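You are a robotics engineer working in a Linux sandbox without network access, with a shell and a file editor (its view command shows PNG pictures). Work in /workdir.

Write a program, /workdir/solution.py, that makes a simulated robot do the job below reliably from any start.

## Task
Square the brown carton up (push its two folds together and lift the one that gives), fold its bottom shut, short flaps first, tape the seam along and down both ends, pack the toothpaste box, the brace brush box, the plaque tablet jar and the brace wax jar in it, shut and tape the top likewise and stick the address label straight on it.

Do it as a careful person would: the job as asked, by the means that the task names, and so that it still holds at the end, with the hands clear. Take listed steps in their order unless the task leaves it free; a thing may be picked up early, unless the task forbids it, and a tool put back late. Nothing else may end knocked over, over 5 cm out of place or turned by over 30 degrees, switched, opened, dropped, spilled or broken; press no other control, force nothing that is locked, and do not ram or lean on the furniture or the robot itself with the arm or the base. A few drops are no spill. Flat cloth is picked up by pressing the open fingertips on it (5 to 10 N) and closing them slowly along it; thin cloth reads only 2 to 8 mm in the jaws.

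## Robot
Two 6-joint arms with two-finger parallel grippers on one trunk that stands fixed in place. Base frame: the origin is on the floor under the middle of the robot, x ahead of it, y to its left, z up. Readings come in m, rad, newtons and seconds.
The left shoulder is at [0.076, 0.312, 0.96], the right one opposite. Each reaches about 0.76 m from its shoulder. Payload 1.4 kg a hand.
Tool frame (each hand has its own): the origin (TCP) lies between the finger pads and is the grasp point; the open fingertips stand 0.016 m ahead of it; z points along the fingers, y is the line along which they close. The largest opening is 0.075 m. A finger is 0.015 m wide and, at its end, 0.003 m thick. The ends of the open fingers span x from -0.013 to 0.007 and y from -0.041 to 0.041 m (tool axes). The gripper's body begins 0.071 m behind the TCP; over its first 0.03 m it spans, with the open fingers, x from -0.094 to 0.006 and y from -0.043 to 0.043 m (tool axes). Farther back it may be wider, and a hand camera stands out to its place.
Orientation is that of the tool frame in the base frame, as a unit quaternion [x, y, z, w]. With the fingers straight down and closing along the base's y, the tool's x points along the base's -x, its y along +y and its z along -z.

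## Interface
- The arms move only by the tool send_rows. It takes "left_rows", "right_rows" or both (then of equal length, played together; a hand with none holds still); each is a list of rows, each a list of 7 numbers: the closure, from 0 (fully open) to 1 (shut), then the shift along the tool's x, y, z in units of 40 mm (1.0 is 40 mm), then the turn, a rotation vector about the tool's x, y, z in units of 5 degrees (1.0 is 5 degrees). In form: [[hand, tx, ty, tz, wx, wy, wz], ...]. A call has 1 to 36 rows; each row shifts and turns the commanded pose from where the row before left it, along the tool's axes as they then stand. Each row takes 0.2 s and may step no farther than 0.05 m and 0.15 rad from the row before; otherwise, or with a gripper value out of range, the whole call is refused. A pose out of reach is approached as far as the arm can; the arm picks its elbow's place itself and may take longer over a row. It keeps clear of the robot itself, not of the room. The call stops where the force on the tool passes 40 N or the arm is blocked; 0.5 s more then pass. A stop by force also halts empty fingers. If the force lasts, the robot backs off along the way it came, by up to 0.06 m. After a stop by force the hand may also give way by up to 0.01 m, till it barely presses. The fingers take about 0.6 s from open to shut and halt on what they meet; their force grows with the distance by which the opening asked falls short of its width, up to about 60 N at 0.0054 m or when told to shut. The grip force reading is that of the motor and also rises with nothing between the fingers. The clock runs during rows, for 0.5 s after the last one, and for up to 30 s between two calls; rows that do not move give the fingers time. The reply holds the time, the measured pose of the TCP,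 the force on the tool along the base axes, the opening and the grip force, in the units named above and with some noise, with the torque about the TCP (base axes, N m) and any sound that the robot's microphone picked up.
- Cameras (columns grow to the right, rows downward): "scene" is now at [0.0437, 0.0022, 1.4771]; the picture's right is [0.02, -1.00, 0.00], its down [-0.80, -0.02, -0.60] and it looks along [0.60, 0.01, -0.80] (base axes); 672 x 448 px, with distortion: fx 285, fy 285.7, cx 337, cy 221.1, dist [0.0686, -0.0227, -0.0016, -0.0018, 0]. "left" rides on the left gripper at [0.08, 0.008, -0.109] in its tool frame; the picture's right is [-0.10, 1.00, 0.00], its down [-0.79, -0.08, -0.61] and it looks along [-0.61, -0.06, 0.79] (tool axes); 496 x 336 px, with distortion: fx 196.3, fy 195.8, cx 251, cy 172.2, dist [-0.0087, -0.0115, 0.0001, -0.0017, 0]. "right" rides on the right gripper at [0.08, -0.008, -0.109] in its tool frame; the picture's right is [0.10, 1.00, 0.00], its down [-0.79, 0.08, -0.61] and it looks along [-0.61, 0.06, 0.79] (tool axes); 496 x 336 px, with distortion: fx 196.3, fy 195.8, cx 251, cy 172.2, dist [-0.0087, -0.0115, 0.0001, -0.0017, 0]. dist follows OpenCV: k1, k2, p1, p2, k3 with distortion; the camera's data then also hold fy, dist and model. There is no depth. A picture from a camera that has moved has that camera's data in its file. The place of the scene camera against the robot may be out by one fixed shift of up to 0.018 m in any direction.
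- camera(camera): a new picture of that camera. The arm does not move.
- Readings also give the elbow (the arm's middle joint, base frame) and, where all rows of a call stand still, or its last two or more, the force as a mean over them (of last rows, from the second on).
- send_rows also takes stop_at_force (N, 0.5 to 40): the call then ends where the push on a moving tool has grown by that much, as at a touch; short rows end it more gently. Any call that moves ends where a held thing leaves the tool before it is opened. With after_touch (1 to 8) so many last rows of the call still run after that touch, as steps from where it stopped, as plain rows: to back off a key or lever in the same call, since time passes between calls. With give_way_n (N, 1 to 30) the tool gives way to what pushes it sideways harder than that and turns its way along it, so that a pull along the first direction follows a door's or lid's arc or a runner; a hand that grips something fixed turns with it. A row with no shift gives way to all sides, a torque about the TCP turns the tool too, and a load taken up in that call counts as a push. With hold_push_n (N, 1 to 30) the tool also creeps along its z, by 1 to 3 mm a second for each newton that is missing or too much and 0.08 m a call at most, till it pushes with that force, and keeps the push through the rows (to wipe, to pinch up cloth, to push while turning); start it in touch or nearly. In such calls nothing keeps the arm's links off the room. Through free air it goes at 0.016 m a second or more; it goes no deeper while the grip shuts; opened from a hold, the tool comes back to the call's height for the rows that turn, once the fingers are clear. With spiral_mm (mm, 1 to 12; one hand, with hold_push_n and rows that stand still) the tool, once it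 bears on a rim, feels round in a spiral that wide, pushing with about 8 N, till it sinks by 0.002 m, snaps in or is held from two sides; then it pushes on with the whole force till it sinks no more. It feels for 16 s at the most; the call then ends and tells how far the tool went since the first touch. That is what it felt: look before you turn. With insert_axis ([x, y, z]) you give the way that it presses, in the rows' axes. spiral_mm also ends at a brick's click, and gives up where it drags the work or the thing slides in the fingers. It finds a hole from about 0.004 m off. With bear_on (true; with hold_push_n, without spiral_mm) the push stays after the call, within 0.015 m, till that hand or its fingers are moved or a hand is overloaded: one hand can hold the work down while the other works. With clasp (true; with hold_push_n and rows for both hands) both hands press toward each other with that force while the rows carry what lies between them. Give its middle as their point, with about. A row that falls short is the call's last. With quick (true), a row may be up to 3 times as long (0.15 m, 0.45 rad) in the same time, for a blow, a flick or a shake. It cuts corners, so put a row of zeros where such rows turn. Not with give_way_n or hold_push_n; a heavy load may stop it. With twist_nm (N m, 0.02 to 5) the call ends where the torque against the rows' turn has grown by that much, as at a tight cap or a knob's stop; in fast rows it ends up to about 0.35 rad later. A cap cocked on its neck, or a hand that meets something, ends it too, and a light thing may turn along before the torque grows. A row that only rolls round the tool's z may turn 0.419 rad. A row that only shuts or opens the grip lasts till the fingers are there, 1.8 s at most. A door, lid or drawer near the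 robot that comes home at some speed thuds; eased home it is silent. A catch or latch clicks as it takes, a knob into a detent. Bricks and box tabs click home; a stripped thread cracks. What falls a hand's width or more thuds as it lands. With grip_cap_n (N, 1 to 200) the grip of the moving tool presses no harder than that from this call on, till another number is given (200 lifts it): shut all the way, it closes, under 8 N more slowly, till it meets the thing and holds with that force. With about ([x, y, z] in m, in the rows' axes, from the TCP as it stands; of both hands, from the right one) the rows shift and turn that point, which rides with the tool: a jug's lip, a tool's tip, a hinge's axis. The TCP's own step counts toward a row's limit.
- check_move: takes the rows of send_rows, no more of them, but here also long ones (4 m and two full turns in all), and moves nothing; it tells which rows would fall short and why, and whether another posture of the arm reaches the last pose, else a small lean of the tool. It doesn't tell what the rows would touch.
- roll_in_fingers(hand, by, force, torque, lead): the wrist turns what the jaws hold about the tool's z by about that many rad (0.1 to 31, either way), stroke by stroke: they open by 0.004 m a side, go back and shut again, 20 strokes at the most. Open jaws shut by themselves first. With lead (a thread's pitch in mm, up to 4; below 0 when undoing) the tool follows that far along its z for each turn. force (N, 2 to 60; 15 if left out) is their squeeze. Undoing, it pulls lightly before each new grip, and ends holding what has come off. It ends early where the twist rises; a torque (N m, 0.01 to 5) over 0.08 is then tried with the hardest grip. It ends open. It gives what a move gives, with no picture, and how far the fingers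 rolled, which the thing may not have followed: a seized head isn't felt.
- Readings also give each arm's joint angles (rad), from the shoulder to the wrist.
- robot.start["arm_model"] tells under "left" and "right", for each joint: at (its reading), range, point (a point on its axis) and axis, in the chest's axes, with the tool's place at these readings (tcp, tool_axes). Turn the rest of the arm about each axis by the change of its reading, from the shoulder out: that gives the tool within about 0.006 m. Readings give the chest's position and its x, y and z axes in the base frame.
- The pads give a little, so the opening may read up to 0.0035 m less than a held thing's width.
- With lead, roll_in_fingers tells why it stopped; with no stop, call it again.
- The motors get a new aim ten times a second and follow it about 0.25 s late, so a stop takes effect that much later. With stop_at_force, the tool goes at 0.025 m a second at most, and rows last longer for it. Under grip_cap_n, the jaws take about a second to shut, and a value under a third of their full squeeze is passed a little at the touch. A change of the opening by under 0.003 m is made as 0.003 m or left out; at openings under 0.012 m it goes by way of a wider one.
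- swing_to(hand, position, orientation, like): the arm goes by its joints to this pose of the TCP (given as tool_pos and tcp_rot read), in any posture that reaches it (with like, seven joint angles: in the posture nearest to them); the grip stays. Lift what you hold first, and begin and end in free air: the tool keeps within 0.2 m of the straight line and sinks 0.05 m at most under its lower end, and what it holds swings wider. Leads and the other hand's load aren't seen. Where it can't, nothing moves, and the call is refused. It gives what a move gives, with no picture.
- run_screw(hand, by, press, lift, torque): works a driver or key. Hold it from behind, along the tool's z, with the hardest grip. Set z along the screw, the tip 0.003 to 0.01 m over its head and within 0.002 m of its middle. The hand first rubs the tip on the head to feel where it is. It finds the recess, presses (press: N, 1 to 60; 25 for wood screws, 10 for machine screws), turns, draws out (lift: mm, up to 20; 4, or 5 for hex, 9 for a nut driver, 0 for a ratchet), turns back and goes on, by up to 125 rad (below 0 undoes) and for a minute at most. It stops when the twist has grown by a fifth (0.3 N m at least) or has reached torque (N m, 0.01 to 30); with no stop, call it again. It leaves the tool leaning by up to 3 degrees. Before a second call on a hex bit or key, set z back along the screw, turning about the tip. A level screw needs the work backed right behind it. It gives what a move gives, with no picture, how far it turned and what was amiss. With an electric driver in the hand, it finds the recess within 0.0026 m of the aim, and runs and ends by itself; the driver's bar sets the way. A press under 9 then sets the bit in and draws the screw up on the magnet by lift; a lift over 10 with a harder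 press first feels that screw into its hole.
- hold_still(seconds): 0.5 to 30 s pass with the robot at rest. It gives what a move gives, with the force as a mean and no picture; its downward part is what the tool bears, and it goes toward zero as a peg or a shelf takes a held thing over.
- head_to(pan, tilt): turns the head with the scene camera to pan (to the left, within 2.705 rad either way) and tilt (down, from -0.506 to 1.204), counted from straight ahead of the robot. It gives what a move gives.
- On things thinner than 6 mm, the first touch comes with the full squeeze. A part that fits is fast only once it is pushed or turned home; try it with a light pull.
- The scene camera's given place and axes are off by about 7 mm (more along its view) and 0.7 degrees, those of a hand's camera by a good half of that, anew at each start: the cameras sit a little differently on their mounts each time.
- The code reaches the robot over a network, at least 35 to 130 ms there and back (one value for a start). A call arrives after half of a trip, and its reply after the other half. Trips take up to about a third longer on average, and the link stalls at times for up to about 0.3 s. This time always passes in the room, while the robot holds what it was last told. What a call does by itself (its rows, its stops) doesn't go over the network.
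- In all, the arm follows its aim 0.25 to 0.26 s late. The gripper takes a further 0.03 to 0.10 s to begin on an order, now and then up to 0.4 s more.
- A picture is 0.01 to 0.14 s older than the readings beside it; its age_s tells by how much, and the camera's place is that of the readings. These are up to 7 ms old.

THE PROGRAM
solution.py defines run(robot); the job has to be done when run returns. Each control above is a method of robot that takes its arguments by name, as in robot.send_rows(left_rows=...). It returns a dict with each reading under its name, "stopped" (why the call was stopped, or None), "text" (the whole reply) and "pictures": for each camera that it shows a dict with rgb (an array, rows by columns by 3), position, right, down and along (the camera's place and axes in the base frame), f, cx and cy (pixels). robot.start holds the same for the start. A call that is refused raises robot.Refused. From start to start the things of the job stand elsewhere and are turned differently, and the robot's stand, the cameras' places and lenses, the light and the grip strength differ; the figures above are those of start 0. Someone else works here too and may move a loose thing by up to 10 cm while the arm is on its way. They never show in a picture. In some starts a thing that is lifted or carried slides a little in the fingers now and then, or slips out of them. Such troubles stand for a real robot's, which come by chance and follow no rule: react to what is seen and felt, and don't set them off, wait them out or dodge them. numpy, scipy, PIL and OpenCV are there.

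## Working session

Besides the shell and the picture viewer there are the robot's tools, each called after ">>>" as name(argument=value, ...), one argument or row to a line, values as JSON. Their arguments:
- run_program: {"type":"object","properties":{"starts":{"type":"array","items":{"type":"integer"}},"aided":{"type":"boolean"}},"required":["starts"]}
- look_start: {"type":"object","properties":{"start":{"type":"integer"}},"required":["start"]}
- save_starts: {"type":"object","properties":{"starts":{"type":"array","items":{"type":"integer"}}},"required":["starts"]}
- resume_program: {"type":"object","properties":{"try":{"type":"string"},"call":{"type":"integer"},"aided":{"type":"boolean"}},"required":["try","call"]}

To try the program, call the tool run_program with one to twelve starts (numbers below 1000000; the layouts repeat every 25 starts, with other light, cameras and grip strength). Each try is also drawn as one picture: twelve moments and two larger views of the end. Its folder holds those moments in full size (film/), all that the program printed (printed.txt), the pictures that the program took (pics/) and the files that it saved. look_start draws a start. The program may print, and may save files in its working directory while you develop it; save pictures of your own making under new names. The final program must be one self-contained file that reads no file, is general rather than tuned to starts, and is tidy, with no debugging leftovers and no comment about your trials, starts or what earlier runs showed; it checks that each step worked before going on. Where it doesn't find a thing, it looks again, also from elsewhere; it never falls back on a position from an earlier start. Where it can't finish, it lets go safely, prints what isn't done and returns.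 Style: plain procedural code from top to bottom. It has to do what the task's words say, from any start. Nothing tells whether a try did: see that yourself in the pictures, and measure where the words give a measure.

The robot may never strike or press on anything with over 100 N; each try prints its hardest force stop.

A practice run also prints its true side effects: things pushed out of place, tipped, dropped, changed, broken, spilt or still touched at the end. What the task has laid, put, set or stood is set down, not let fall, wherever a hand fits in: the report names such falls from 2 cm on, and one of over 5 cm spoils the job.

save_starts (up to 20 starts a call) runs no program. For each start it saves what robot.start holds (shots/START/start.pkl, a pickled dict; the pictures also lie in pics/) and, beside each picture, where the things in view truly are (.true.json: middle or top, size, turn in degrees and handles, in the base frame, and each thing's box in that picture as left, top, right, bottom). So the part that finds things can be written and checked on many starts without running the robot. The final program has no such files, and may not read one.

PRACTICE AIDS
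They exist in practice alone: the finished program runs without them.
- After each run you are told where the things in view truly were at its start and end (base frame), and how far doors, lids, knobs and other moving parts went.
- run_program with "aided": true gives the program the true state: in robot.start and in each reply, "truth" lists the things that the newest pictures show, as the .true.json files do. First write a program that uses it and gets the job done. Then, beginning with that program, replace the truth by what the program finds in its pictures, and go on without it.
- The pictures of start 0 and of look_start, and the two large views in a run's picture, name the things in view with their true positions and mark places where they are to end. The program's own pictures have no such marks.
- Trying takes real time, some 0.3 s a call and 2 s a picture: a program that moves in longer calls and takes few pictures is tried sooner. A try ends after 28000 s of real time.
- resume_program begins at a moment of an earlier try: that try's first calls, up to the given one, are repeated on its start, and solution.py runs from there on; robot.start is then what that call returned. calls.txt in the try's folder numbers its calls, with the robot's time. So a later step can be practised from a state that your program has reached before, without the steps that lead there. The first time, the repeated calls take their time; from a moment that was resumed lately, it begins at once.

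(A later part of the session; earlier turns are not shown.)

```bash
cd /workdir && sed -n 1,437p dev/job.py
```

```text
def within(box, v, u, height):
    """A point given by its place over the carton's footprint and its height over the table."""
    return box.c + rz(box.yaw) @ V(v, u, height)


def relative(box, point):
    return (point - box.c) @ rz(box.yaw)


def outside(points, box, half=(0.0735, 0.1035)):
    """How far points lie from a rectangle on the table, by default the footprint of the standing carton."""
    return np.linalg.norm(np.maximum(abs(relative(box, points))[..., :2] - half, 0), axis=-1)


# ---------------------------------------------------------------- finding the carton, and calibrating on it

def sample(view, points):
    """Log colours at these points of the room."""
    uv = pixels(view, points).astype(np.float32)
    colours = cv2.remap(view.log, uv.reshape(-1, uv.shape[-2], 2), None, cv2.INTER_LINEAR)
    return colours.reshape(*uv.shape[:-1], 3)


def faces(box):
    """Points spread over the carton's panels."""
    quads, shares = carton_quads(box), np.linspace(0.08, 0.92, 4)
    return np.concatenate([quads[:, 0] + a * (quads[:, 1] - quads[:, 0]) + b * (quads[:, 3] - quads[:, 0])
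                           for a in shares for b in shares])


def unevenness(view, points):
    """How far the colours at these points are from being one and the same brown, or tape."""
    colours = sample(view, points)
    warmth = colours[..., 0] - colours[..., 2]
    middle = np.median(warmth, axis=-1)
    off = warmth - middle[..., None]
    return np.where(S.taped & (off > 0.28), 0, np.minimum(abs(off), 0.1)).mean(-1) + (abs(middle - 0.65) > 0.35)


def likely_places(view, box, reach, turn):
    """Places around the expected one at which the carton's outline would hold the most even brown."""
    steps = np.arange(-reach, reach + 0.001, 0.012)
    shifts = np.array([V(x, y, 0) for x in steps for y in steps])
    points, ranked = faces(box) - box.c, []
    for yaw in np.arange(-turn, turn + 1, 5):
        uneven = unevenness(view, box.c + shifts[:, None] + points @ rz(yaw).T)
        ranked.append((uneven.min(), *shifts[uneven.argmin(), :2], yaw))
    return [changed(box, np.r_[t[1:], np.zeros(5)]) for t in sorted(ranked)[:4]]


def expect(box, place=0.012, yaw=4.0, skew=2.0, flaps=3.0):
    """Follow the carton anew from this guess, with these doubts."""
    S.box = S.guess = box
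    follow(np.r_[place, place, yaw, skew, np.broadcast_to(flaps, 4)])


def accept(result):
    believe(result)
    S.box = changed(S.guess, S.x[N:])


def find_carton(*guesses, reach=0.12, turn=20, **doubts):
    """With the arms out of the way, search the scene picture for the carton in any of the guessed states."""
    rest()
    view, results = look("scene"), []
    for box in [box for guess in guesses for box in [guess] + likely_places(view, guess, reach, turn)]:
        expect(box, **doubts)
        result = sight(view, shape_of(box))
        view.p, view.R = camera_pose("scene", view.picture, result.x)
        results.append((result.score - 800 * unevenness(view, faces(changed(box, result.x[N:]))), result, box))
    _, result, box = max(results, key=lambda entry: entry[0]); say("  scene", [f"{e[0]:.0f}/{e[1].score:.0f}" for e in results], f"{result.share:.2f}")
    require(result.share > 0.3, "the carton is not to be seen")
    expect(box, **doubts)
    accept(result)
    S.view = develop("scene", view.picture)
    return S.box


def glance(side, view=None):
    """Improve what is known of the carton and of this arm from its camera. Tells whether the carton was there."""
    result = sight(view or look(side), shape_of(S.guess))
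    there = result.count * result.share > 7
    if there:
        accept(result)
    return there


def facing(target, R, distance):
    """The pose from which a hand's camera has the target just above its fingertips."""
    return target - distance * unit(R @ V(-0.36, 0, 1)) - R @ V(0.08, 0, -0.109), R, JAWS


def correct(measure, measured, doubt):
    """A Kalman step for a direct measurement."""
    H = np.array([(measure(S.x + step) - measure(S.x)) / 1e-4 for step in 1e-4 * np.eye(len(S.x))]).T
    gain = np.linalg.solve(H @ S.P @ H.T + doubt ** 2 * np.eye(len(H)), H @ S.P).T
    believe(SimpleNamespace(x=S.x + gain @ (measured - measure(S.x)), P=S.P - gain @ H @ S.P))


def calibrate_mount(side, views):
    """Place a hand's camera by its open fingertips, the only dark things that all its views share."""
    def expected(x):
        (offset, mount), x = S.mount[side], x[FIRST[side]:]
        corners = np.array([V(0.005, y, TIP) for y in (-0.039, 0.039)])
        return pixels(views[0], corners, (offset + x[9:12], turned(x[12:15]) @ mount)).ravel()

    light, found = np.max([view.rgb[..., 0] for view in views], axis=0).astype(np.float32), []
    for u, v in np.rint(expected(S.x)).astype(int).reshape(2, 2):
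        patch = cv2.resize(light[v - 18:v + 22, u - 22:u + 22], None, fx=4, fy=4, interpolation=cv2.INTER_CUBIC)
        dark = patch < (np.percentile(patch, 4) + np.percentile(patch[:40], 30)) / 2
        labels = cv2.connectedComponents(dark.astype(np.uint8))[1]
        rows, columns = np.nonzero(labels == np.bincount(labels[-8:][dark[-8:]], minlength=2).argmax())
        top = rows < rows.min() + 5
        found += [u - 22 + (columns[top].mean() - 1.5) / 4, v - 18 + (rows.min() - 2) / 4]
    error = found - expected(S.x)
    if abs(error).max() < 17 and abs(error[1] - error[3]) < 3.5:
        correct(expected, V(*found), 0.7)


def calibrate():
    """Find the flat carton, then learn each arm's joint offsets from three views of it."""
    S.x, S.P = np.zeros(N), np.diag(DOUBT ** 2)
    box = find_carton(S.box, reach=0.2, turn=30, skew=0.2, flaps=0.3)
    S.tint["scene"] = np.median(sample(S.view, faces(box)), axis=0)
    for side, s in MIRROR.items():
        views = []
        for azimuth, tilt, roll in ((40, 22, 0), (65, 30, 75), (45, 25, -65)):
            swing(**{side: facing(within(box, 0, -0.07, 0), lean(azimuth * s, tilt, roll * s), 0.32)}, wait=1)
            views.append(look(side))
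        rest(side)
        calibrate_mount(side, views)
        require(sum(glance(side, view) for view in views) > 1, "the carton was not to be seen from the hand")
        S.tint[side] = np.median([np.median(sample(view, faces(S.box)[::2]), axis=0) for view in views], axis=0)
    box = S.box
    require(size(find_carton(box, skew=0.2, flaps=0.3).c - box.c) < 0.008, "the carton has moved")


# ---------------------------------------------------------------- finding the other things by their colours

# Each test takes red over green, green over blue and lightness, all as logarithms and relative to the carton.
COLOURS = {
    "red": lambda a, b, light: (a > 0.42) & (b < 0.12),
    "orange": lambda a, b, light: (a > 0.1) & (a < 0.5) & (b > 0.25),
    "purple": lambda a, b, light: (a > -0.1) & (b < -0.6),
    "green": lambda a, b, light: (a < -0.42) & (b > -0.22),
    "blue": lambda a, b, light: (a < -0.27) & (b < -0.48) & (b < 0.6 * a - 0.1),
    "dark": lambda a, b, light: (b < -0.25) & (a > -0.5) & (light < -0.25),
    "white": lambda a, b, light: (b < -0.15) & (light > 0.25),
    "grey": lambda a, b, light: (abs(a + 0.2) < 0.13) & (abs(b + 0.31) < 0.15),
    "not wood": lambda a, b, light: b < -0.15,
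}
CELL = 0.0015


def coloured(view, colour, points):
    c = sample(view, points) - S.tint[view.name]
    return COLOURS[colour](c[..., 0] - c[..., 1], c[..., 1] - c[..., 2], c.mean(-1)) & (c.mean(-1) > -2.5)


def colour_map(view, colour, height, middle, half):
    """Where a level square shows the colour, with x along the columns, and the place of its first cell."""
    xs, ys = middle[:2, None] + np.arange(-half, half, CELL)
    points = np.stack(np.broadcast_arrays(xs, ys[:, None], TABLE + height), -1)
    return coloured(view, colour, points).astype(np.uint8), points[0, 0, :2]


def morphed(mask, operation, width):
    return cv2.morphologyEx(mask, operation, cv2.getStructuringElement(cv2.MORPH_ELLIPSE, (int(width / CELL) | 1,) * 2))


def patch(view, colour, height, sides, near, reach, join=0.005, yaw=0):
    """The patch of a colour, this high over the table and near a place and yaw, whose sides are most like those given."""
    mask, origin = colour_map(view, colour, height, near, reach + sides[0])
    for operation, width in ((cv2.MORPH_OPEN, 0.004), (cv2.MORPH_CLOSE, join), (cv2.MORPH_OPEN, min(sides[1] / 4, 0.018))):
        mask = morphed(mask, operation, width)
        contours = cv2.findContours(mask, cv2.RETR_EXTERNAL, cv2.CHAIN_APPROX_NONE)[0]
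        cv2.drawContours(mask, contours, -1, 1, cv2.FILLED)
    found = []
    for contour in contours:
        corners = cv2.boxPoints(cv2.minAreaRect(contour)) * CELL + origin
        short, long = sorted(corners[[0, 2]] - corners[1], key=size)
        misfit = max(abs(size(long) - sides[0]), abs(size(short) - sides[1])) / (0.012 + 0.12 * sides[0])
        if misfit < 1 and size(corners.mean(0) - near[:2]) < reach:
            found.append(SimpleNamespace(c=on_table(corners.mean(0)), yaw=yaw + wrap(heading(long) - yaw, 180), misfit=misfit))
    return min(found, key=lambda thing: thing.misfit, default=None)


def gun_marks(side):
    """Groups of points on the lying gun, each with its colour and weight. Upside down, a side plate covers the roll."""
    handle = [V(x, 0, 0.038) for x in np.linspace(-0.06, 0.04, 8)]
    around = [V(x, y, 0.035) for x in (-0.06, -0.02, 0.02) for y in (-0.03, 0.03)] + [V(-0.085, 0, 0.035)] * 2
    rim = [HUB + V(0.048 * cos(a), 0.048 * sin(a), 0.048) for a in range(-15, 196, 30)]
    hub = [HUB + V(0.025 * cos(a), 0.025 * sin(a), 0.055) for a in range(0, 360, 45)]
    plate = [V(x, y, 0.058) for x in (0.07, 0.11, 0.15) for y in (-0.018, 0.018)] + [V(0.18, -0.012, 0.065), V(0.205, -0.03, 0.065)]
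    head = [(rim, "orange", 1), (rim, "red", 0.5), (hub, "red", 0.25)]
    if side < 0:
        head = [(plate, "grey", 1), (rim[2:6], "grey", -1), (around, "grey", -0.5), (rim[2:6], "orange", 0.25)]
    return [(points * V(1, side, 1), colour, weight) for points, colour, weight in [(handle, "red", 1), (around, "red", -1), *head]]


def by_handle(view, gun):
    """The gun placed exactly by its handle, if that is about where it is expected."""
    handle = patch(view, "red", 0.025 + 0.004 * gun.side, (0.133, 0.03), gun.c, 0.035, yaw=gun.yaw)
    return handle and SimpleNamespace(c=handle.c, yaw=handle.yaw, side=gun.side)


def see_gun(view, near, reach):
    """The lying gun, by the middle of its handle. Its yaw points to the roller; its side is -1 if it lies upside down."""
    mask, origin = colour_map(view, "red", 0.04, near, reach)
    cells = np.argwhere(morphed(mask, cv2.MORPH_OPEN, 0.012)[::3, ::3])
    if not len(cells):
        return None
    places, found = np.c_[origin + 3 * CELL * cells[:, ::-1], np.full(len(cells), TABLE)], []
    for side in (1, -1):
        marks = gun_marks(side)
        for yaw in range(-180, 180, 3):
            scores = sum(weight * coloured(view, colour, places[:, None] + points @ rz(yaw).T).mean(1) for points, colour, weight in marks)
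            found.append(SimpleNamespace(c=places[scores == scores.max()].mean(0), yaw=yaw, side=side, score=scores.max()))
    gun = max(found, key=lambda gun: gun.score); say("  gun", view.name, mm(gun.c[:2]), gun.yaw, gun.side, round(gun.score, 2))
    return (by_handle(view, gun) or gun) if gun.score > 1.6 else None


def survey():
    """Note where the tray, the gun, the label feeder and the table's front edge are."""
    view, c = look("scene"), S.box.c
    S.tray = patch(view, "not wood", 0.008, (0.282, 0.172), c + 0.24 * Y, 0.2)
    S.gun = see_gun(view, c - 0.33 * Y, 0.3)
    S.feeder = patch(view, "dark", 0.0375, (0.16, 0.155), c - 0.48 * Y, 0.25, join=0.012)
    require(S.tray and S.gun and S.feeder, "the tray, the tape gun and the label feeder are not all to be seen")
    line = on_table(S.tray.c) - np.arange(0.15, 0.3, CELL)[:, None] * X
    S.front = line[coloured(view, "not wood", line).argmax(), 0]


def plan():
    """Choose where the carton is squared up, where it is stood and packed, where it is taped, and where the gun waits."""
    S.spot = on_table(V(max(0.39, S.tray.c[0] - 0.1), S.tray.c[1] - 0.245))
    S.stand = on_table(V(max(0.42, S.tray.c[0] - 0.11), min(S.spot[1], 0.03)))
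    S.bench = carton(V(min(S.tray.c[0] + 0.045, 0.465), min(S.tray.c[1] - 0.25, 0.02)), 54, 90)
    S.parking = parking_place(); say("park", mm(S.parking.c), round(S.parking.yaw))


# ---------------------------------------------------------------- the tape gun

# Places in the gun's axes, from the middle of its handle: x toward the roller, y toward the roll, z up as it lies.
ROLLER, HUB, WEIGHT = V(0.233, -0.032, 0), V(0.122, 0.03, 0), V(0.112, 0.016, -0.004)
GRASPS = {"plain": (V(0.018, 0, -0.002), lean(0, 20)), "reversed": (V(0.047, 0, -0.002), lean(0, 20, 180)),
          "from the far side": (V(0.02, 0, -0.002), lean(0, -20, 180)), "by the end": (V(-0.045, 0, 0), lean(0, 0, 180))}


def lying(gun, lift=0.0):
    """The place of the roller and the axes of a gun on the table."""
    return gun.c + rz(gun.yaw) @ ROLLER + (0.029 + lift) * Z, rz(gun.yaw)


def holding(roller, G, force=(0, 0, 0), carried=1.0, grasp=None):
    """The way point at which the held gun has this roller place and these axes, and pushes with a force."""
    offset, R = grasp or S.grasp
    loads = (4 * carried * Z, roller + G @ (WEIGHT - ROLLER)), (V(*force), roller)
    return loaded("right", roller + G @ (offset - ROLLER), G @ R, *loads)


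def held_gun():
    (p, R), (offset, turn) = pose("right"), S.grasp
    return p + R @ turn.T @ (ROLLER - offset), R @ turn.T


def find_gun():
    """Look for the gun in the scene picture, or else from the right hand, which sees behind the carton."""
    rest()
    gun = see_gun(look("scene"), V(0.55, -0.2), 0.45)
    if not gun:
        swing(right=at("right", V(0.5, -0.25, 1.0), lean(35, 30), gap=JAWS), wait=1)
        gun = see_gun(look("right"), V(0.65, -0.1), 0.3)
    require(gun, "the tape gun is not to be seen")
    return gun


def grip_gun(way, cap=200):
    def over(lift, back=0.0):
        roller, G = lying(S.gun, lift)
        return (*holding(roller - back * G[:, 0], G, carried=0), 0.055)

    S.grasp = GRASPS[way]
    for _ in range(4):
        swing(right=over(0.1, 0.04 * (way == "plain")), wait=1)
        view = look("right")
        before, S.gun = S.gun, by_handle(view, S.gun) or see_gun(view, S.gun.c, 0.15) or find_gun()
        if size(S.gun.c - before.c) < 0.02:
            break
    S.home = S.home or S.gun
    swing(right=over(0.08))
    go(right=[over(0.05), over(0)], step=0.015)
    grip("right", 0, cap, wait=3 if cap > 60 else 12, thing="gun")
    require(0.017 < opening("right") < 0.026, "the tape gun's handle was missed")


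def take_gun(way):
    grip_gun(way)
    S.pivot["right"] = S.grasp[1].T @ (ROLLER - S.grasp[0])
    go(right=holding(*lying(S.gun, 0.015)), step=0.01)
    go(right=[holding(*lying(S.gun, 0.08)), aloft(S.gun)], step=0.025)


def aloft(place):
    """The gun flat above a place, higher than the label feeder and away from the carton."""
    roller, G = lying(place, 0.1)
    return holding(roller - max(roller[1] - S.bench.c[1] + 0.21, 0.04) * Y, G)


def lay_gun(place):
    swing(right=aloft(place))
    go(right=[holding(*lying(place, lift)) for lift in (0.08, 0.012)], step=0.03)
    go(right=holding(*lying(place, -0.002), carried=0), step=0.005)
    S.gun, S.pivot["right"] = place, TIP * Z
    grip("right", 0.055, wait=2)
    go(right=(aim("right")[0] + 0.1 * Z, None))


def parking_place():
    """A free place where the gun lies across the arm, so that the wrist can take it in either grasp."""
    def beside(c, half):
        return outside(points, SimpleNamespace(c=c, yaw=0), half)

    discs = np.array([V(-0.065, 0, 0), V(0, 0, 0), V(0.06, 0, 0), HUB, V(0.19, -0.01, 0), ROLLER])
    radii, ranked = V(0.05, 0.04, 0.035, 0.058, 0.03, 0.02), []
    for x in np.arange(0.25, 0.59, 0.015):
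        for y in np.arange(-0.52, -0.2, 0.015):
            for across in (67, 76, 85, 94, 103):
                gun = SimpleNamespace(c=on_table(V(x, y)), yaw=heading(V(x - 0.06, y + 0.3)) + across, side=1)
                points = gun.c + discs @ rz(gun.yaw).T
                gaps = np.min([beside(S.bench.c, 0) - 0.127, beside(S.bench.c - 0.05 * X, (0.12, 0.105)),
                               beside(S.feeder.c - 0.01 * X, (0.075, 0.064)), S.tray.c[0] + 0.19 - points[:, 0]], axis=0)
                margin = min((gaps - radii).min(), points[3, 0] - S.front - 0.05, 0.035)
                ranked.append((margin - 0.0004 * abs(across - 85) - 0.01 * size(points[3] - S.gun.c), gun))
    for _, gun in sorted(ranked, key=lambda entry: -entry[0]):
        if min(room("right", *holding(*lying(gun, lift), grasp=grasp)) for grasp in (GRASPS["plain"], GRASPS["reversed"]) for lift in (0, 0.1)) > 5:
            return gun
    raise Trouble("there is no room to turn the tape gun")


def clearance(p, R):
    """How far a hand at this pose keeps from the carton and the label feeder."""
    points = p + np.array([V(0, 0, 0), V(-0.044, 0, -0.09), V(0.09, 0, -0.118)]) @ R.T
    feeder = np.hypot(outside(points, S.feeder, 0.06), np.maximum(points[:, 2] - TABLE - 0.075, 0))
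    return (np.minimum(outside(points, S.box), feeder) - V(0.025, 0.055, 0.025)).min()


def lane():
    """The y of the free strip of table between the carton and the label feeder."""
    return (S.bench.c[1] + S.feeder.c[1]) / 2 - 0.035


def draw_gun():
    """Press on the roll of a gun that cannot be gripped where it lies, and slide it into the lane, lengthwise and nearer."""
    def press(share, R, lift=0.0, down=0.0):
        return at("right", start + share * shift + lift * Z, rz(share * turn) @ R, down * (0.4 * share * unit(shift) - Z), 0.05)

    def merit(R):
        poses = [press(share, R)[:2] for share in (0, 0.5, 1)]
        return min(6, *[room("right", *p) for p in poses], *[500 * clearance(*p) for p in poses]) - R[2, 2]

    start = S.gun.c + rz(S.gun.yaw) @ (WEIGHT * V(1, S.gun.side, 0)) + 0.057 * Z
    aside = lane() - start[1]
    shift = V(max(S.front + 0.1, 0.4) - start[0] if abs(aside) < 0.07 else 0, aside, 0)
    shift, turn = unit(shift) * min(size(shift), 0.14), -np.clip(wrap(S.gun.yaw, 180), -35, 35)
    R = max((lean(azimuth, tilt) for azimuth in range(-60, 61, 15) for tilt in range(10, 51, 5)), key=merit); say("  draw", mm(start), mm(shift), round(turn), np.round(R[:, 2], 2), round(merit(R), 1))
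    require(merit(R) > -3, "the tape gun lies out of reach")
    swing(right=press(0, R, 0.08))
    go(right=press(0, R, 0.04), step=0.02)
    for lift in (0.012, -0.002):
        go(right=press(0, R, lift), step=0.005)
        if tips("right")[2] > start[2] + lift + 0.01:
            start[2] = tips("right")[2]
            break
    go(right=press(0, R, down=10), step=0.005); tr("on roll", mm(tips("right") - start))
    go(right=[press(share, R, down=10) for share in (0.5, 1)], step=0.008, turn=2.3); tr("drawn", mm(tips("right") - start))
    point, R = tips("right"), pose("right")[1]
    go(right=[at("right", point, R, -4 * Z), at("right", point + 0.06 * Z, R)], step=0.015)
    find_carton(S.box, reach=0.08)


def turn_gun_over():
    """Grip the handle's end so lightly that the gun hangs down from the fingers, and lay it in the lane on its other side."""
    def hand(point, R, load=4.0):
        return loaded("right", point, R, (load * Z, point))

    def arc(foot, angle, yaw, lift=0.0):
        return foot + 0.28 * (Z * sin(angle) - rz(yaw)[:, 0] * cos(angle)) + (0.029 - 0.017 * sin(angle) + lift) * Z

    grip_gun("by the end", 12)
    yaw, R = S.gun.yaw, aim("right")[1]
    foot = S.gun.c + 0.235 * rz(yaw)[:, 0]
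    go(right=[hand(arc(foot - back * rz(yaw)[:, 0], angle, yaw), R, 2) for angle, back in ((20, 0), (45, 0.06), (70, 0.13))], step=0.012); tr("raised", *gn())
    go(right=hand(arc(foot - 0.21 * rz(yaw)[:, 0], 90, yaw, 0.025), R), step=0.012); tr("hangs", *gn())
    grip("right", 0, thing="gun")
    foot = on_table(V(max(S.front + 0.33, 0.64), lane()))
    swing(right=hand(arc(foot - 0.21 * X, 90, 0, 0.035), lean(0, 20))); tr("turned", *gn())
    go(right=[hand(arc(foot - 0.12 * X, 70, 0, 0.035), lean(0, 35)), hand(arc(foot, 45, 0, 0.03), lean(0, 55))], step=0.012, turn=3)
    go(right=[hand(arc(foot, angle, 0), lean(0, tilt), 0) for angle, tilt in ((35, 55), (20, 45), (6, 30))], step=0.012, turn=3); tr("low", *gn())
    grip("right", 0, 12, thing="gun")
    go(right=hand(arc(foot, 0, 0, -0.002), lean(0, 25), -3), step=0.005); tr("laid", *gn())
    grip("right", 0.055, wait=2)
    go(right=(aim("right")[0] + 0.1 * Z, None))


def park_gun():
    """Bring the gun to its parking place, right side up, from wherever it lies."""
    def fits(way):
        poses = [holding(*lying(place, lift), grasp=GRASPS[way]) for place in (S.gun, S.parking) for lift in (0, 0.1)]
        return clearance(*poses[0]) > 0 and min(room("right", *p) for p in poses) > -2

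    for _ in range(10):
        gun = S.gun = find_gun()
        parked = size(gun.c - S.parking.c) < 0.05 and abs(wrap(gun.yaw - S.parking.yaw)) < 25
        ways = [way for way in list(GRASPS)[:3] if fits(way) and (gun.c + rz(gun.yaw) @ HUB)[1] < S.box.c[1] - 0.15]; say("  ways", parked, ways)
        if parked and gun.side > 0:
            return
        if parked:
            turn_gun_over()
        elif ways:
            take_gun(ways[0])
            lay_gun(S.parking)
        else:
            draw_gun()
    raise Trouble("the tape gun cannot be fetched")


def put_gun_back():
    park_gun()
    take_gun("plain")
    lay_gun(S.home)
    gun = find_gun()
    require(size(gun.c - S.home.c) < 0.035 and abs(wrap(gun.yaw - S.home.yaw)) < 20, "the tape gun is not back in its place")
```

```bash
cd /workdir && sed -n 566,960p dev/job.py
```

```text
    p, R = aim("left")
    go(left=(p - 0.07 * R[:, 2], R), step=0.02)
    recheck(carton(goal, yaw, box.skew + 4 * (not lower), lower=lower), reach=0.06, skew=4)


def variant(**changes):
    return SimpleNamespace(**{**vars(S.box), **changes})


def best_angle(views, box, flap):
    """The carton with one flap at whichever of its usual angles fits all the views best."""
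    def merit(rival):
        expect(rival, place=0.005, yaw=2, skew=1, flaps=5)
        return sum(sight(view, shape_of(rival)).score for view in views)

    angles = [box.upper[flap]] + [angle for angle in (0, 27, 52, 88) if abs(angle - box.upper[flap]) > 12]
    return max((changed(box, np.r_[np.zeros(4), (angle - box.upper[flap]) * np.eye(4)[flap]]) for angle in angles), key=merit)


def recheck(guess, *doubtful, reach=0.05, **doubts):
    """Find the opened carton in the scene picture, look at it from both hands, and read the doubtful flaps' angles."""
    box = find_carton(guess, reach=reach, **doubts)
    views = [S.view]
    for side, s in MIRROR.items():
        swing(**{side: facing(within(box, 0, 0, 0.12), lean(50 * s, 25), 0.33)}, wait=1)
        views.append(look(side))
    rest()
    if doubtful:
        for flap in doubtful:
            box = best_angle(views, box, flap)
        expect(box, flaps=5)
    require(all(glance(view.name, view) for view in views[not doubtful:]), "the carton has moved")
    return S.box


# ---------------------------------------------------------------- folding the flaps

FAR, LEFT, NEAR, RIGHT = range(4)
LEVER = 0.054


def crease(box, flap):
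    """The middle of a flap's crease, on the inner face, and the directions out of the carton and along the crease."""
    a, b = carton_quads(box)[3 * flap + 1, :2]
    out = np.cross(unit(b - a), Z)
    return (a + b) / 2 - out * BOARD / 2, out, unit(b - a)


def leading(R, out, angle, gap):
    """From between the fingertips to the edge that touches a flap at this angle: the outer pad's, if the jaws are open."""
    x, y, _ = np.clip(5 * (out * cos(angle) + Z * sin(angle)) @ R, -1, 1)
    return R @ V(-0.0015 - 0.0065 * x, np.sign(out @ R[:, 1]) * gap / 2 if gap else -0.003 * y, 0)


def on_flap(side, flap, R, angle, reach, push=0.0, clear=0.0, inward=0.0, lift=0.0, gap=0.0, lead=0.0):
    """Fingertips on a flap's outer face, this far from the crease, pushing across it and level inward, and leading it by an angle.

    Short flaps are pushed toward the long diagonal, which squares a skewed carton instead of collapsing it.
    """
    c, out, along = crease(S.box, flap)
    c = c + flap % 2 * np.interp(S.box.skew, [90, 97, 100, 120], [0, 0.008, 0.022, 0.028]) * along
    normal, radial = out * cos(angle + lead) + Z * sin(angle + lead), Z * cos(angle + lead) - out * sin(angle + lead)
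    point = c + reach * radial + (BOARD + clear) * normal - leading(R, out, angle, gap) + lift * Z
    line = unit((S.box.c - c) * V(1, 1, 0))
    return at(side, point, R, (push * cos(angle) + inward) * line - push * sin(angle) * Z, gap)


def felt(side, flap, near):
    """The angle of the flap that this hand's tips lie on, and how far from the crease they lie."""
    c, out, _ = crease(S.box, flap)
    d = tips(side) + leading(pose(side)[1], out, near, S.gap[side]) - c
    d = V(d[2], -d @ out)
    return wrap(heading(d) - 80) + 80 + np.degrees(np.arcsin(min(BOARD / size(d), 1))), size(d)


def toward(flap, tilt, roll=0):
    """A hand that leans in over a flap from outside."""
    return lean(S.box.yaw + 90 * flap + 180, tilt, roll)


def break_crease(side, flap, R, gap, push, brace):
    """Bend a fresh crease with a pad, pushing harder as long as it resists. brace(force) is the other hand's way point."""
    other, angle, reach, most = SIDES[side == "left"], max(S.box.upper[flap], 0), LEVER, push + 6
    go(**{side: on_flap(side, flap, R, angle, reach, gap=gap), other: brace(0)}, step=0.005)
    for _ in range(10):
        force = push * np.interp(angle, [25, 55], [1, 0.7])
        go(**{side: on_flap(side, flap, R, angle, reach, force, gap=gap, lead=12), other: brace(force * cos(angle + 18))}, step=0.005)
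        before, (angle, lever) = angle, felt(side, flap, angle); tr(f"bend {flap} {force:.1f} {angle:.0f}:{lever*1000:.0f}", mm(relative(S.box, tips(side))), mm(relative(S.box, tips(other))))
        require(0.033 < lever < 0.074, "the finger slipped on a flap")
        if angle > 58:
            return
        reach = np.clip(reach + 0.6 * (LEVER - lever), LEVER - 0.008, LEVER + 0.012)
        if angle < before + 8:
            push = min(push + 1.5, most)
    require(angle > 45, "a flap does not fold")


def break_short_creases():
    """Bend one short flap after the other with the pads of open jaws, while the other hand backs the carton."""
    flaps, G = {"left": LEFT, "right": RIGHT}, rz(S.box.yaw)
    turns = {s: G @ rot(Y, -25) @ G.T @ toward(flaps[s], 12, 90 * MIRROR[s]) for s in SIDES}

    def astride(side, angle, reach, **how):
        return on_flap(side, flaps[side], turns[side], angle, reach, gap=0.055, **how)

    left, right = S.box.upper[[LEFT, RIGHT]]
    if min(left, right) > 17:
        return
    swing(**{s: astride(s, 0, 0.057, clear=0.02, lift=0.05) for s in SIDES})
    if right < 17:
        go(right=astride("right", 0, 0.057, clear=0.018), left=astride("left", 0, 0.026, clear=0.018), step=0.02)
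        break_crease("right", RIGHT, turns["right"], 0.055, 6, lambda force: astride("left", 0, 0.026, inward=force))
        go(right=[astride("right", 50, 0.055), astride("right", 35, 0.05, clear=0.004)],
           left=[astride("left", 0, 0.026), astride("left", 0, 0.035, clear=0.01)], step=0.01)
    go(right=astride("right", 35, 0.024, clear=0.006), left=astride("left", 0, 0.057, clear=0.01), step=0.01)
    break_crease("left", LEFT, turns["left"], 0.055, 6, lambda force: astride("right", 35, 0.024, inward=force))
    go(left=[astride("left", 45, 0.055), astride("left", 30, 0.057, clear=0.01), astride("left", 30, 0.057, clear=0.01, lift=0.05)],
       right=[astride("right", 35, 0.024), astride("right", 30, 0.04, clear=0.01), astride("right", 30, 0.057, clear=0.01, lift=0.05)], step=0.012); tr("broken")
    box = recheck(variant(upper=V(0, 28, 0, 26), skew=min(S.box.skew, 95)), LEFT, RIGHT, flaps=(3, 8, 3, 8))
    require(min(box.upper[[LEFT, RIGHT]]) > 15, "the short flaps do not bend")


def fold_short_flaps():
    """Overbend both short flaps together so that they rest level."""
    flaps = {"left": LEFT, "right": RIGHT}

    def way(side, angle, **how):
        tilt = np.interp(angle, [55, 90, 115, 135, 150, 168], [50, 40, 35, 28, 21, 15])
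        return on_flap(side, flaps[side], toward(flaps[side], tilt), angle, 0.048, **how)

    break_short_creases(); mark("broken")
    swing(**{s: way(s, 28, clear=0.02, lift=0.05) for s in SIDES})
    go(**{s: way(s, 28, clear=0.015) for s in SIDES}, step=0.02)
    go(**{s: [way(s, 35)] + [way(s, angle, push=3) for angle in (55, 70, 85, 100, 120)] for s in SIDES}, step=0.006); tr("120", [round(felt(s, flaps[s], 120)[0]) for s in SIDES])
    go(**{s: [way(s, 135, push=4), way(s, 150, push=5), way(s, 168, push=6)] for s in SIDES}, step=0.004); tr("168", [round(felt(s, flaps[s], 160)[0]) for s in SIDES])
    go(**{s: [way(s, angle) for angle in (155, 140, 120, 100, 80)] + [way(s, 70, clear=0.015, lift=0.07)] for s in SIDES}, step=0.01)
    box = recheck(variant(upper=V(0, 87, 0, 87), skew=93), LEFT, RIGHT, flaps=(4, 8, 4, 8))
    require(min(box.upper[[LEFT, RIGHT]]) > 80, "the short flaps do not stay down")


def turn_carton():
    """Carry the standing carton by its near flap to where it is taped."""
    box, c, yaw = S.box, S.bench.c, S.bench.yaw

    def way(share, lift=0.0, gap=None):
        moved = changed(box, np.r_[share * (c - box.c)[:2], share * (yaw - box.yaw), np.zeros(5)])
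        middle, out, along = crease(moved, NEAR)
        return at("left", middle + out * BOARD / 2 - 0.01 * along + (0.042 + lift) * Z, rz(moved.yaw) @ pinching(45, 90), gap=gap)

    swing(left=way(0, 0.07, 0.05), wait=1)
    require(glance("left") and size(S.box.c - box.c) < 0.012, "the carton has moved")
    go(left=way(0), step=0.015)
    grip("left", 0.015)
    grip("left", 0, cap=25, thing="carton")
    go(left=[way(share, 0.003) for share in (0.25, 0.5, 0.75, 1)], step=0.012, turn=4)
    go(left=way(1, -0.001), step=0.005)
    grip("left", 0.045, wait=3)
    go(left=way(1, 0.07), step=0.02)
    box = recheck(variant(c=c, yaw=yaw))
    require(size(box.c - c) < 0.025 and abs(box.yaw - yaw) < 8, "the carton did not come along")


def along_seam(tilt):
    """The left hand leaning in over the carton's left end, with its jaws across the seam."""
    return lean(S.box.yaw - 90, tilt)


def over_far_flap(outward):
    """The left hand along the far flap, leaning away from the right one."""
    return rot(rz(S.box.yaw) @ Y, outward) @ along_seam(30)


def fold_near_flap():
    """The right hand folds the near flap while the shut left one backs the carton low on the far flap."""
    R = toward(NEAR, 28, -90)

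    def near(angle, reach, **how):
        return on_flap("right", NEAR, R, angle, reach, gap=0.035, **how)

    def back(**how):
        return on_flap("left", FAR, over_far_flap(33), 0, 0.026, **how)

    if S.box.upper[NEAR] > 38:
        return
    swing(left=back(clear=0.025, lift=0.08), right=near(0, LEVER, clear=0.018, lift=0.05))
    go(left=back(clear=0.018), right=near(0, LEVER, clear=0.015), step=0.02)
    break_crease("right", NEAR, R, 0.035, 8, lambda force: back(inward=force))
    go(right=[near(78, 0.05, push=6), near(90, 0.046, push=10)], left=[back(), back(clear=0.01)], step=0.005); tr("near down", np.round(felt("right", NEAR, 90), 3))
    go(right=[near(70, 0.046, clear=0.005), near(50, 0.052, clear=0.01), near(50, 0.052, clear=0.02, lift=0.05)],
       left=[back(clear=0.02), back(clear=0.025, lift=0.08)], step=0.01)
    box = recheck(variant(upper=V(0, 88, 52, 88)), NEAR, flaps=(4, 3, 8, 3))
    require(box.upper[NEAR] > 38, "the near flap does not stay folded")


def fold_far_flap():
    """The right hand's open jaws hold the near flap, the short flaps and the carton down; the left hand folds the far flap."""
    R = toward(NEAR, 35, -90)

    def far(angle, reach, **how):
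        return on_flap("left", FAR, over_far_flap(12), angle, reach, gap=0.04, **how)

    def hold(lift=0.0, away=0.0, down=0.0, inward=0.0):
        c, out, _ = crease(S.box, NEAR)
        point = c + (0.01 + away - 0.025 * cos(35)) * out + (0.004 + lift - 0.025 * sin(35)) * Z
        return at("right", point, R, -inward * out - down * Z, gap=0.05)

    if S.box.upper[FAR] > 38:
        return
    swing(left=far(0, 0.057, clear=0.018, lift=0.05), right=hold(0.09, 0.013))
    go(left=far(0, 0.057, clear=0.015), right=hold(0.05, 0.008), step=0.02)
    go(right=[hold(0.02, 0.007, 3), hold(0.003, 0.003, 10), hold(down=14)], step=0.005); tr("cradle", mm(relative(S.box, tips("right"))))
    require(tips("right")[2] < crease(S.box, NEAR)[0][2], "the near flap does not go down")
    break_crease("left", FAR, over_far_flap(12), 0.04, 8, lambda force: hold(down=14, inward=max(force - 4, 0)))
    go(left=[far(78, 0.048, push=6), far(90, 0.042, push=11)], right=hold(down=12), step=0.005); tr("far down", np.round(felt("left", FAR, 90), 3))
    go(left=[far(70, 0.04, clear=0.005), far(50, 0.05, clear=0.01), far(50, 0.05, clear=0.02, lift=0.05)],
       right=[hold(0.01, 0, 5), hold(0.04, 0.008), hold(0.09, 0.023)], step=0.01)
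    box = recheck(variant(upper=V(50, 88, 52, 88)), FAR, flaps=(10, 3, 6, 3))
    require(min(box.upper[[FAR, NEAR]]) > 35, "the long flaps do not stay folded")


# ---------------------------------------------------------------- taping

END, TAIL = LENGTH / 2 + BOARD + 0.012, (0.043, 0.048)


def on_top(v, u, height=0.0):
    """A point over the shut long flaps."""
    return within(S.box, v, u, crease(S.box, FAR)[0][2] - TABLE + BOARD + height)


def rolling(u, height, pitch, along=0.0, down=0.0, v=0.0):
    """The upright gun with its roller's axle at this place by the seam and its handle pitched forward."""
    G = rz(S.box.yaw)
    axes = G @ rot(X, -pitch) @ np.array([[0, 0, -1], [0, -1, 0], [-1, 0, 0]])
    return holding(on_top(v, u, height), axes, G @ V(0, along, -down))


def aside():
    """The upright gun beside the carton, where it can be turned over."""
    return rolling(-0.16, TABLE + 0.19 - on_top(0, 0)[2], 0, v=-0.11)


def straddle(height, down=0.0, back=0.0):
    """The left hand's open jaws on both long flaps, pushing down and back toward the right end."""
    return at("left", on_top(0, 0.065, height), along_seam(35), rz(S.box.yaw) @ V(0, -back, -down), 0.07)


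def steady(height, down=0.0, v=0.05):
    """The shut left hand on the far flap, out of the gun's way."""
    return at("left", on_top(v, 0.02, height), lean(-82, 60, -30), -down * Z, 0)


def rips():
    """How often the tape has been heard to come off its roll, as it does while it is being laid."""
    return S.heard.count("rip")


def align_gun(view):
    """Learn from the sides of its tape roll how the upright gun has shifted and turned between the pads."""
    (roller, G), (offset, turn), found = held_gun(), S.grasp, []
    marks = np.array([[HUB + V(0.057 * cos(a), -0.057 * sin(a), z) for a in range(0, 126, 5)] for z in (-0.02, 0.02, -0.025, 0.025)])
    shifts = np.arange(-0.012, 0.0121, 0.001)
    for angle in np.arange(-20, 20.1, 0.5):
        points = offset - ROLLER + shifts[:, None, None, None] * Z + (marks - offset) @ rot(Y, angle).T
        scores = coloured(view, "orange", roller + points @ G.T).mean(2) @ V(1, 1, -1, -1) / 2
        found += [(score, shift, angle) for score, shift in zip(scores, shifts)]
    found = np.array(found)
    score, shift, angle = found[found[:, 0] > found[:, 0].max() - 0.05].mean(0); say("  aligned", round(score, 2), mm(shift), round(angle, 1))
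    require(score > 0.4, "the tape gun does not sit in the fingers")
    S.grasp = offset - shift * Z, rot(Y, -angle) @ turn


def shut_long_flaps():
    """Bring the upright gun before the right end, then press both long flaps down with the left hand."""
    swing(right=aside())
    go(right=[rolling(-0.16, -0.01, 0, v=-0.04), rolling(-END - 0.02, -TAIL[0], -8)], step=0.03)
    swing(left=straddle(0.1), wait=1)
    view = look("left")
    require(glance("left", view), "the carton has moved")
    align_gun(develop("left", view.picture))
    go(left=straddle(0.04), right=rolling(-END - 0.02, -TAIL[0], -8), step=0.015)
    go(left=[straddle(0.025, 2), straddle(0.012, 8), straddle(0, 16)], step=0.005); tr("straddle", mm(relative(S.box, tips("left") - on_top(0, 0) + S.box.c)))


def tape_first_end(push):
    """Roll up the right end, hop over its edge and roll on to the middle. Tells whether the tape came along."""
    go(right=[rolling(-END + 0.003, -TAIL[0], -8), rolling(-END, -TAIL[0], -8, push)], left=[straddle(0, 16), straddle(0, 16, push - 3)], step=0.004); tr("press", *where())
    go(right=[rolling(-END, -0.02, -8, push, -0.5), rolling(-END, -0.012, -8, push - 1)], step=0.004); tr("up", *where())
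    before = rips()
    go(right=[rolling(-END - 0.003, -0.011, -8), rolling(-END - 0.003, 0.006, -5), rolling(-END + 0.006, 0.02, -3)], left=straddle(0, 16), step=0.005)
    for u in (-0.089, -0.076):
        go(right=[rolling(u, 0.02, 0), rolling(u, 0.008, 0), rolling(u, 0.01, 0, 0, push)], step=0.004); tr("land", *where())
        if held_gun()[0][2] > on_top(0, 0)[2] - 0.003:
            break
        go(right=[rolling(-END - 0.003, 0.006, -5), rolling(-END + 0.006, 0.025, -3)], step=0.005)
    go(right=rolling(-0.015, 0.01, 0, 0.5, push), step=0.006); tr("mid", *where())
    if rips() > before + 1:
        return True
    go(right=[rolling(-0.015, 0.03, 0), rolling(-END - 0.015, 0.03, -5), rolling(-END - 0.015, -TAIL[0], -8)], step=0.012)


def tape_seam():
    """From the middle on the tape holds the flaps, so the left hand moves aside."""
    go(left=[straddle(0.004, 8), straddle(0.008), straddle(0.05)], step=0.008)
    go(left=[at("left", on_top(0.08, 0.1, 0.06), along_seam(45), gap=0), steady(0.05, v=0.12)])
    go(right=[rolling(0.03, 0.01, 15, 0, 7), rolling(0.08, 0.01, 45, 0, 7)], step=0.006, turn=3); tr("late", *where())
    go(left=[steady(0.03), steady(0.01)], step=0.015)
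    go(left=[steady(0), steady(0, 19)], step=0.005); tr("hold", mm(relative(S.box, tips("left") - on_top(0, 0) + S.box.c)))


def tape_second_end(push):
    """Roll to the edge, hop over it and roll down the left end. Tells whether the tape came along."""
    go(right=rolling(0.098, 0.01, 52, 0.3, push), step=0.004); tr("end", *where())
    top, before = (held_gun()[0] - on_top(0, 0))[2] - 0.012, rips()
    go(right=[rolling(0.1, top + 0.014, 52), rolling(END + 0.006, top + 0.008, 52), rolling(END + 0.006, top - 0.009, 52)], step=0.004); tr("edge", *where())
    go(right=[rolling(END, top - 0.009, 52, -1), rolling(END, top - 0.011, 52, 2 - push), rolling(END, top - 0.014, 52, -push, 0.5),
              rolling(END, -TAIL[1], 52, -push, 0.5)], step=0.004); tr("down", *where())
    if rips() > before:
        return True
    go(right=[rolling(END + 0.012, -TAIL[1], 52), rolling(END + 0.012, 0.03, 52), rolling(0.075, 0.03, 52)], step=0.012)
    go(right=[rolling(0.075, 0.01, 52), rolling(0.075, 0.01, 52, 0, push)], step=0.004)


def cut_tape():
    """Pitch the gun back till its blade cuts the tape, and take both hands off."""
    for pitch in (42, 32, 22):
        before = len(S.heard)
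        go(right=rolling(END + 0.0004 * (45 - pitch), 0.002 - TAIL[1], pitch, -3), step=0.004, turn=2); tr("cut", pitch, *where())
        if S.heard[before:][-1:] == ["snap"]:
            break
    go(right=[rolling(END + 0.012, 0.002 - TAIL[1], pitch), rolling(END + 0.025, 0.002 - TAIL[1], 40)], step=0.01); tr("off", *where())
    go(left=[steady(0.003, 6), steady(0.008), steady(0.06, v=0.09)], step=0.008)
    rest("left")
    go(right=[rolling(END + 0.03, 0.06, 30), rolling(0, 0.08, 10), aside()], step=0.03)


def tape():
    """One strip up the right end, along the seam and down the left end, while the left hand holds the carton."""
    park_gun()
    take_gun("reversed")
    shut_long_flaps()
    S.heard = []
    require(any(tape_first_end(push) for push in (7, 8.5, 10)), "the tape does not stick")
    tape_seam()
    down = any(tape_second_end(push) for push in (7, 8.5))
    try:
        cut_tape()
        lay_gun(S.parking)
    except Trouble:
        let_go(); say("MISHAP after the strip")
    S.taped = True
    find_carton(variant(upper=np.full(4, 90.0)), reach=0.04, flaps=1)
    seam = np.array([on_top(v, u) for v in (-0.008, 0.008) for u in np.linspace(-0.09, 0.09, 19)]); say("  seam", coloured(S.view, "orange", seam).mean())
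    require(down and coloured(S.view, "orange", seam).mean() > 0.9, "the tape does not hold")


# ---------------------------------------------------------------- turning the carton over

def bring_round(c, yaw):
    """Turn and slide the shut carton by two corners of its top."""
    for _ in range(4):
        box = S.box
        if size(box.c - c) < 0.015 and abs(box.yaw - yaw) < 5:
            return
        height = on_top(0, 0)[2] - TABLE
        drag(box, c, yaw, {"left": (0.045, 0.075, height), "right": (-0.045, -0.075, height)}, {"left": lean(-45, 30), "right": lean(40, 30)}, 3)
        find_carton(box, reach=0.06, turn=30, flaps=1)
    raise Trouble("the carton does not slide round")


def tumble():
    """Clasp the upturned carton by its ends, off its middle, so that it swings onto its far side when lifted."""
    if S.box.lower:
        return
    bring_round(S.bench.c, 0)
    box = S.box
    G, offset, start, end = rz(box.yaw), 0.042, 0.116, 0.1135

    def clasp(*stages):
        return {side: [at(side, within(box, v, -s * (LENGTH / 2 + BOARD + clear), height),
                          G @ rot(Y, roll) @ lean(72 * s, 83, 90 * s), s * force * G[:, 1], 0)
                       for v, height, clear, force, roll in stages] for side, s in MIRROR.items()}

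    swing(**clasp((-offset, 0.2, 0.05, 0, 0)))
    go(**clasp((-offset, start + 0.03, 0.03, 0, 0), (-offset, start, 0.02, 0, 0)), step=0.02)
    go(**clasp((-offset, start, -0.003, 0, 0), (-offset, start, 0, 7, 0)), step=0.004); tr("clasp", *[mm(relative(box, tips(s))) for s in SIDES])
    for ahead, height, roll in ((0.015, start + 0.025, 0), (0.025, 0.175, 10), (0.015, 0.185, 25), (0, 0.18, 30), (0, 0.14, 20), (0, end, 10)):
        go(**clasp((ahead - offset, height, 0, 7, roll)), step=0.006, turn=3); tr("tumble", *[mm(relative(box, tips(s))) for s in SIDES])
    go(**clasp((-offset, end, 0, 0, 10), (-offset, end, 0.025, 0, 10)), step=0.006)
    go(**clasp((-offset, 0.2, 0.06, 0, 0)))
    fallen = carton(within(box, 0.01 - offset, 0, 0), box.yaw, 180 - box.skew, lower=90, lying=True)
    box = find_carton(fallen, box, reach=0.08, skew=1)
    require(box.lying, "the carton did not swing over")
```

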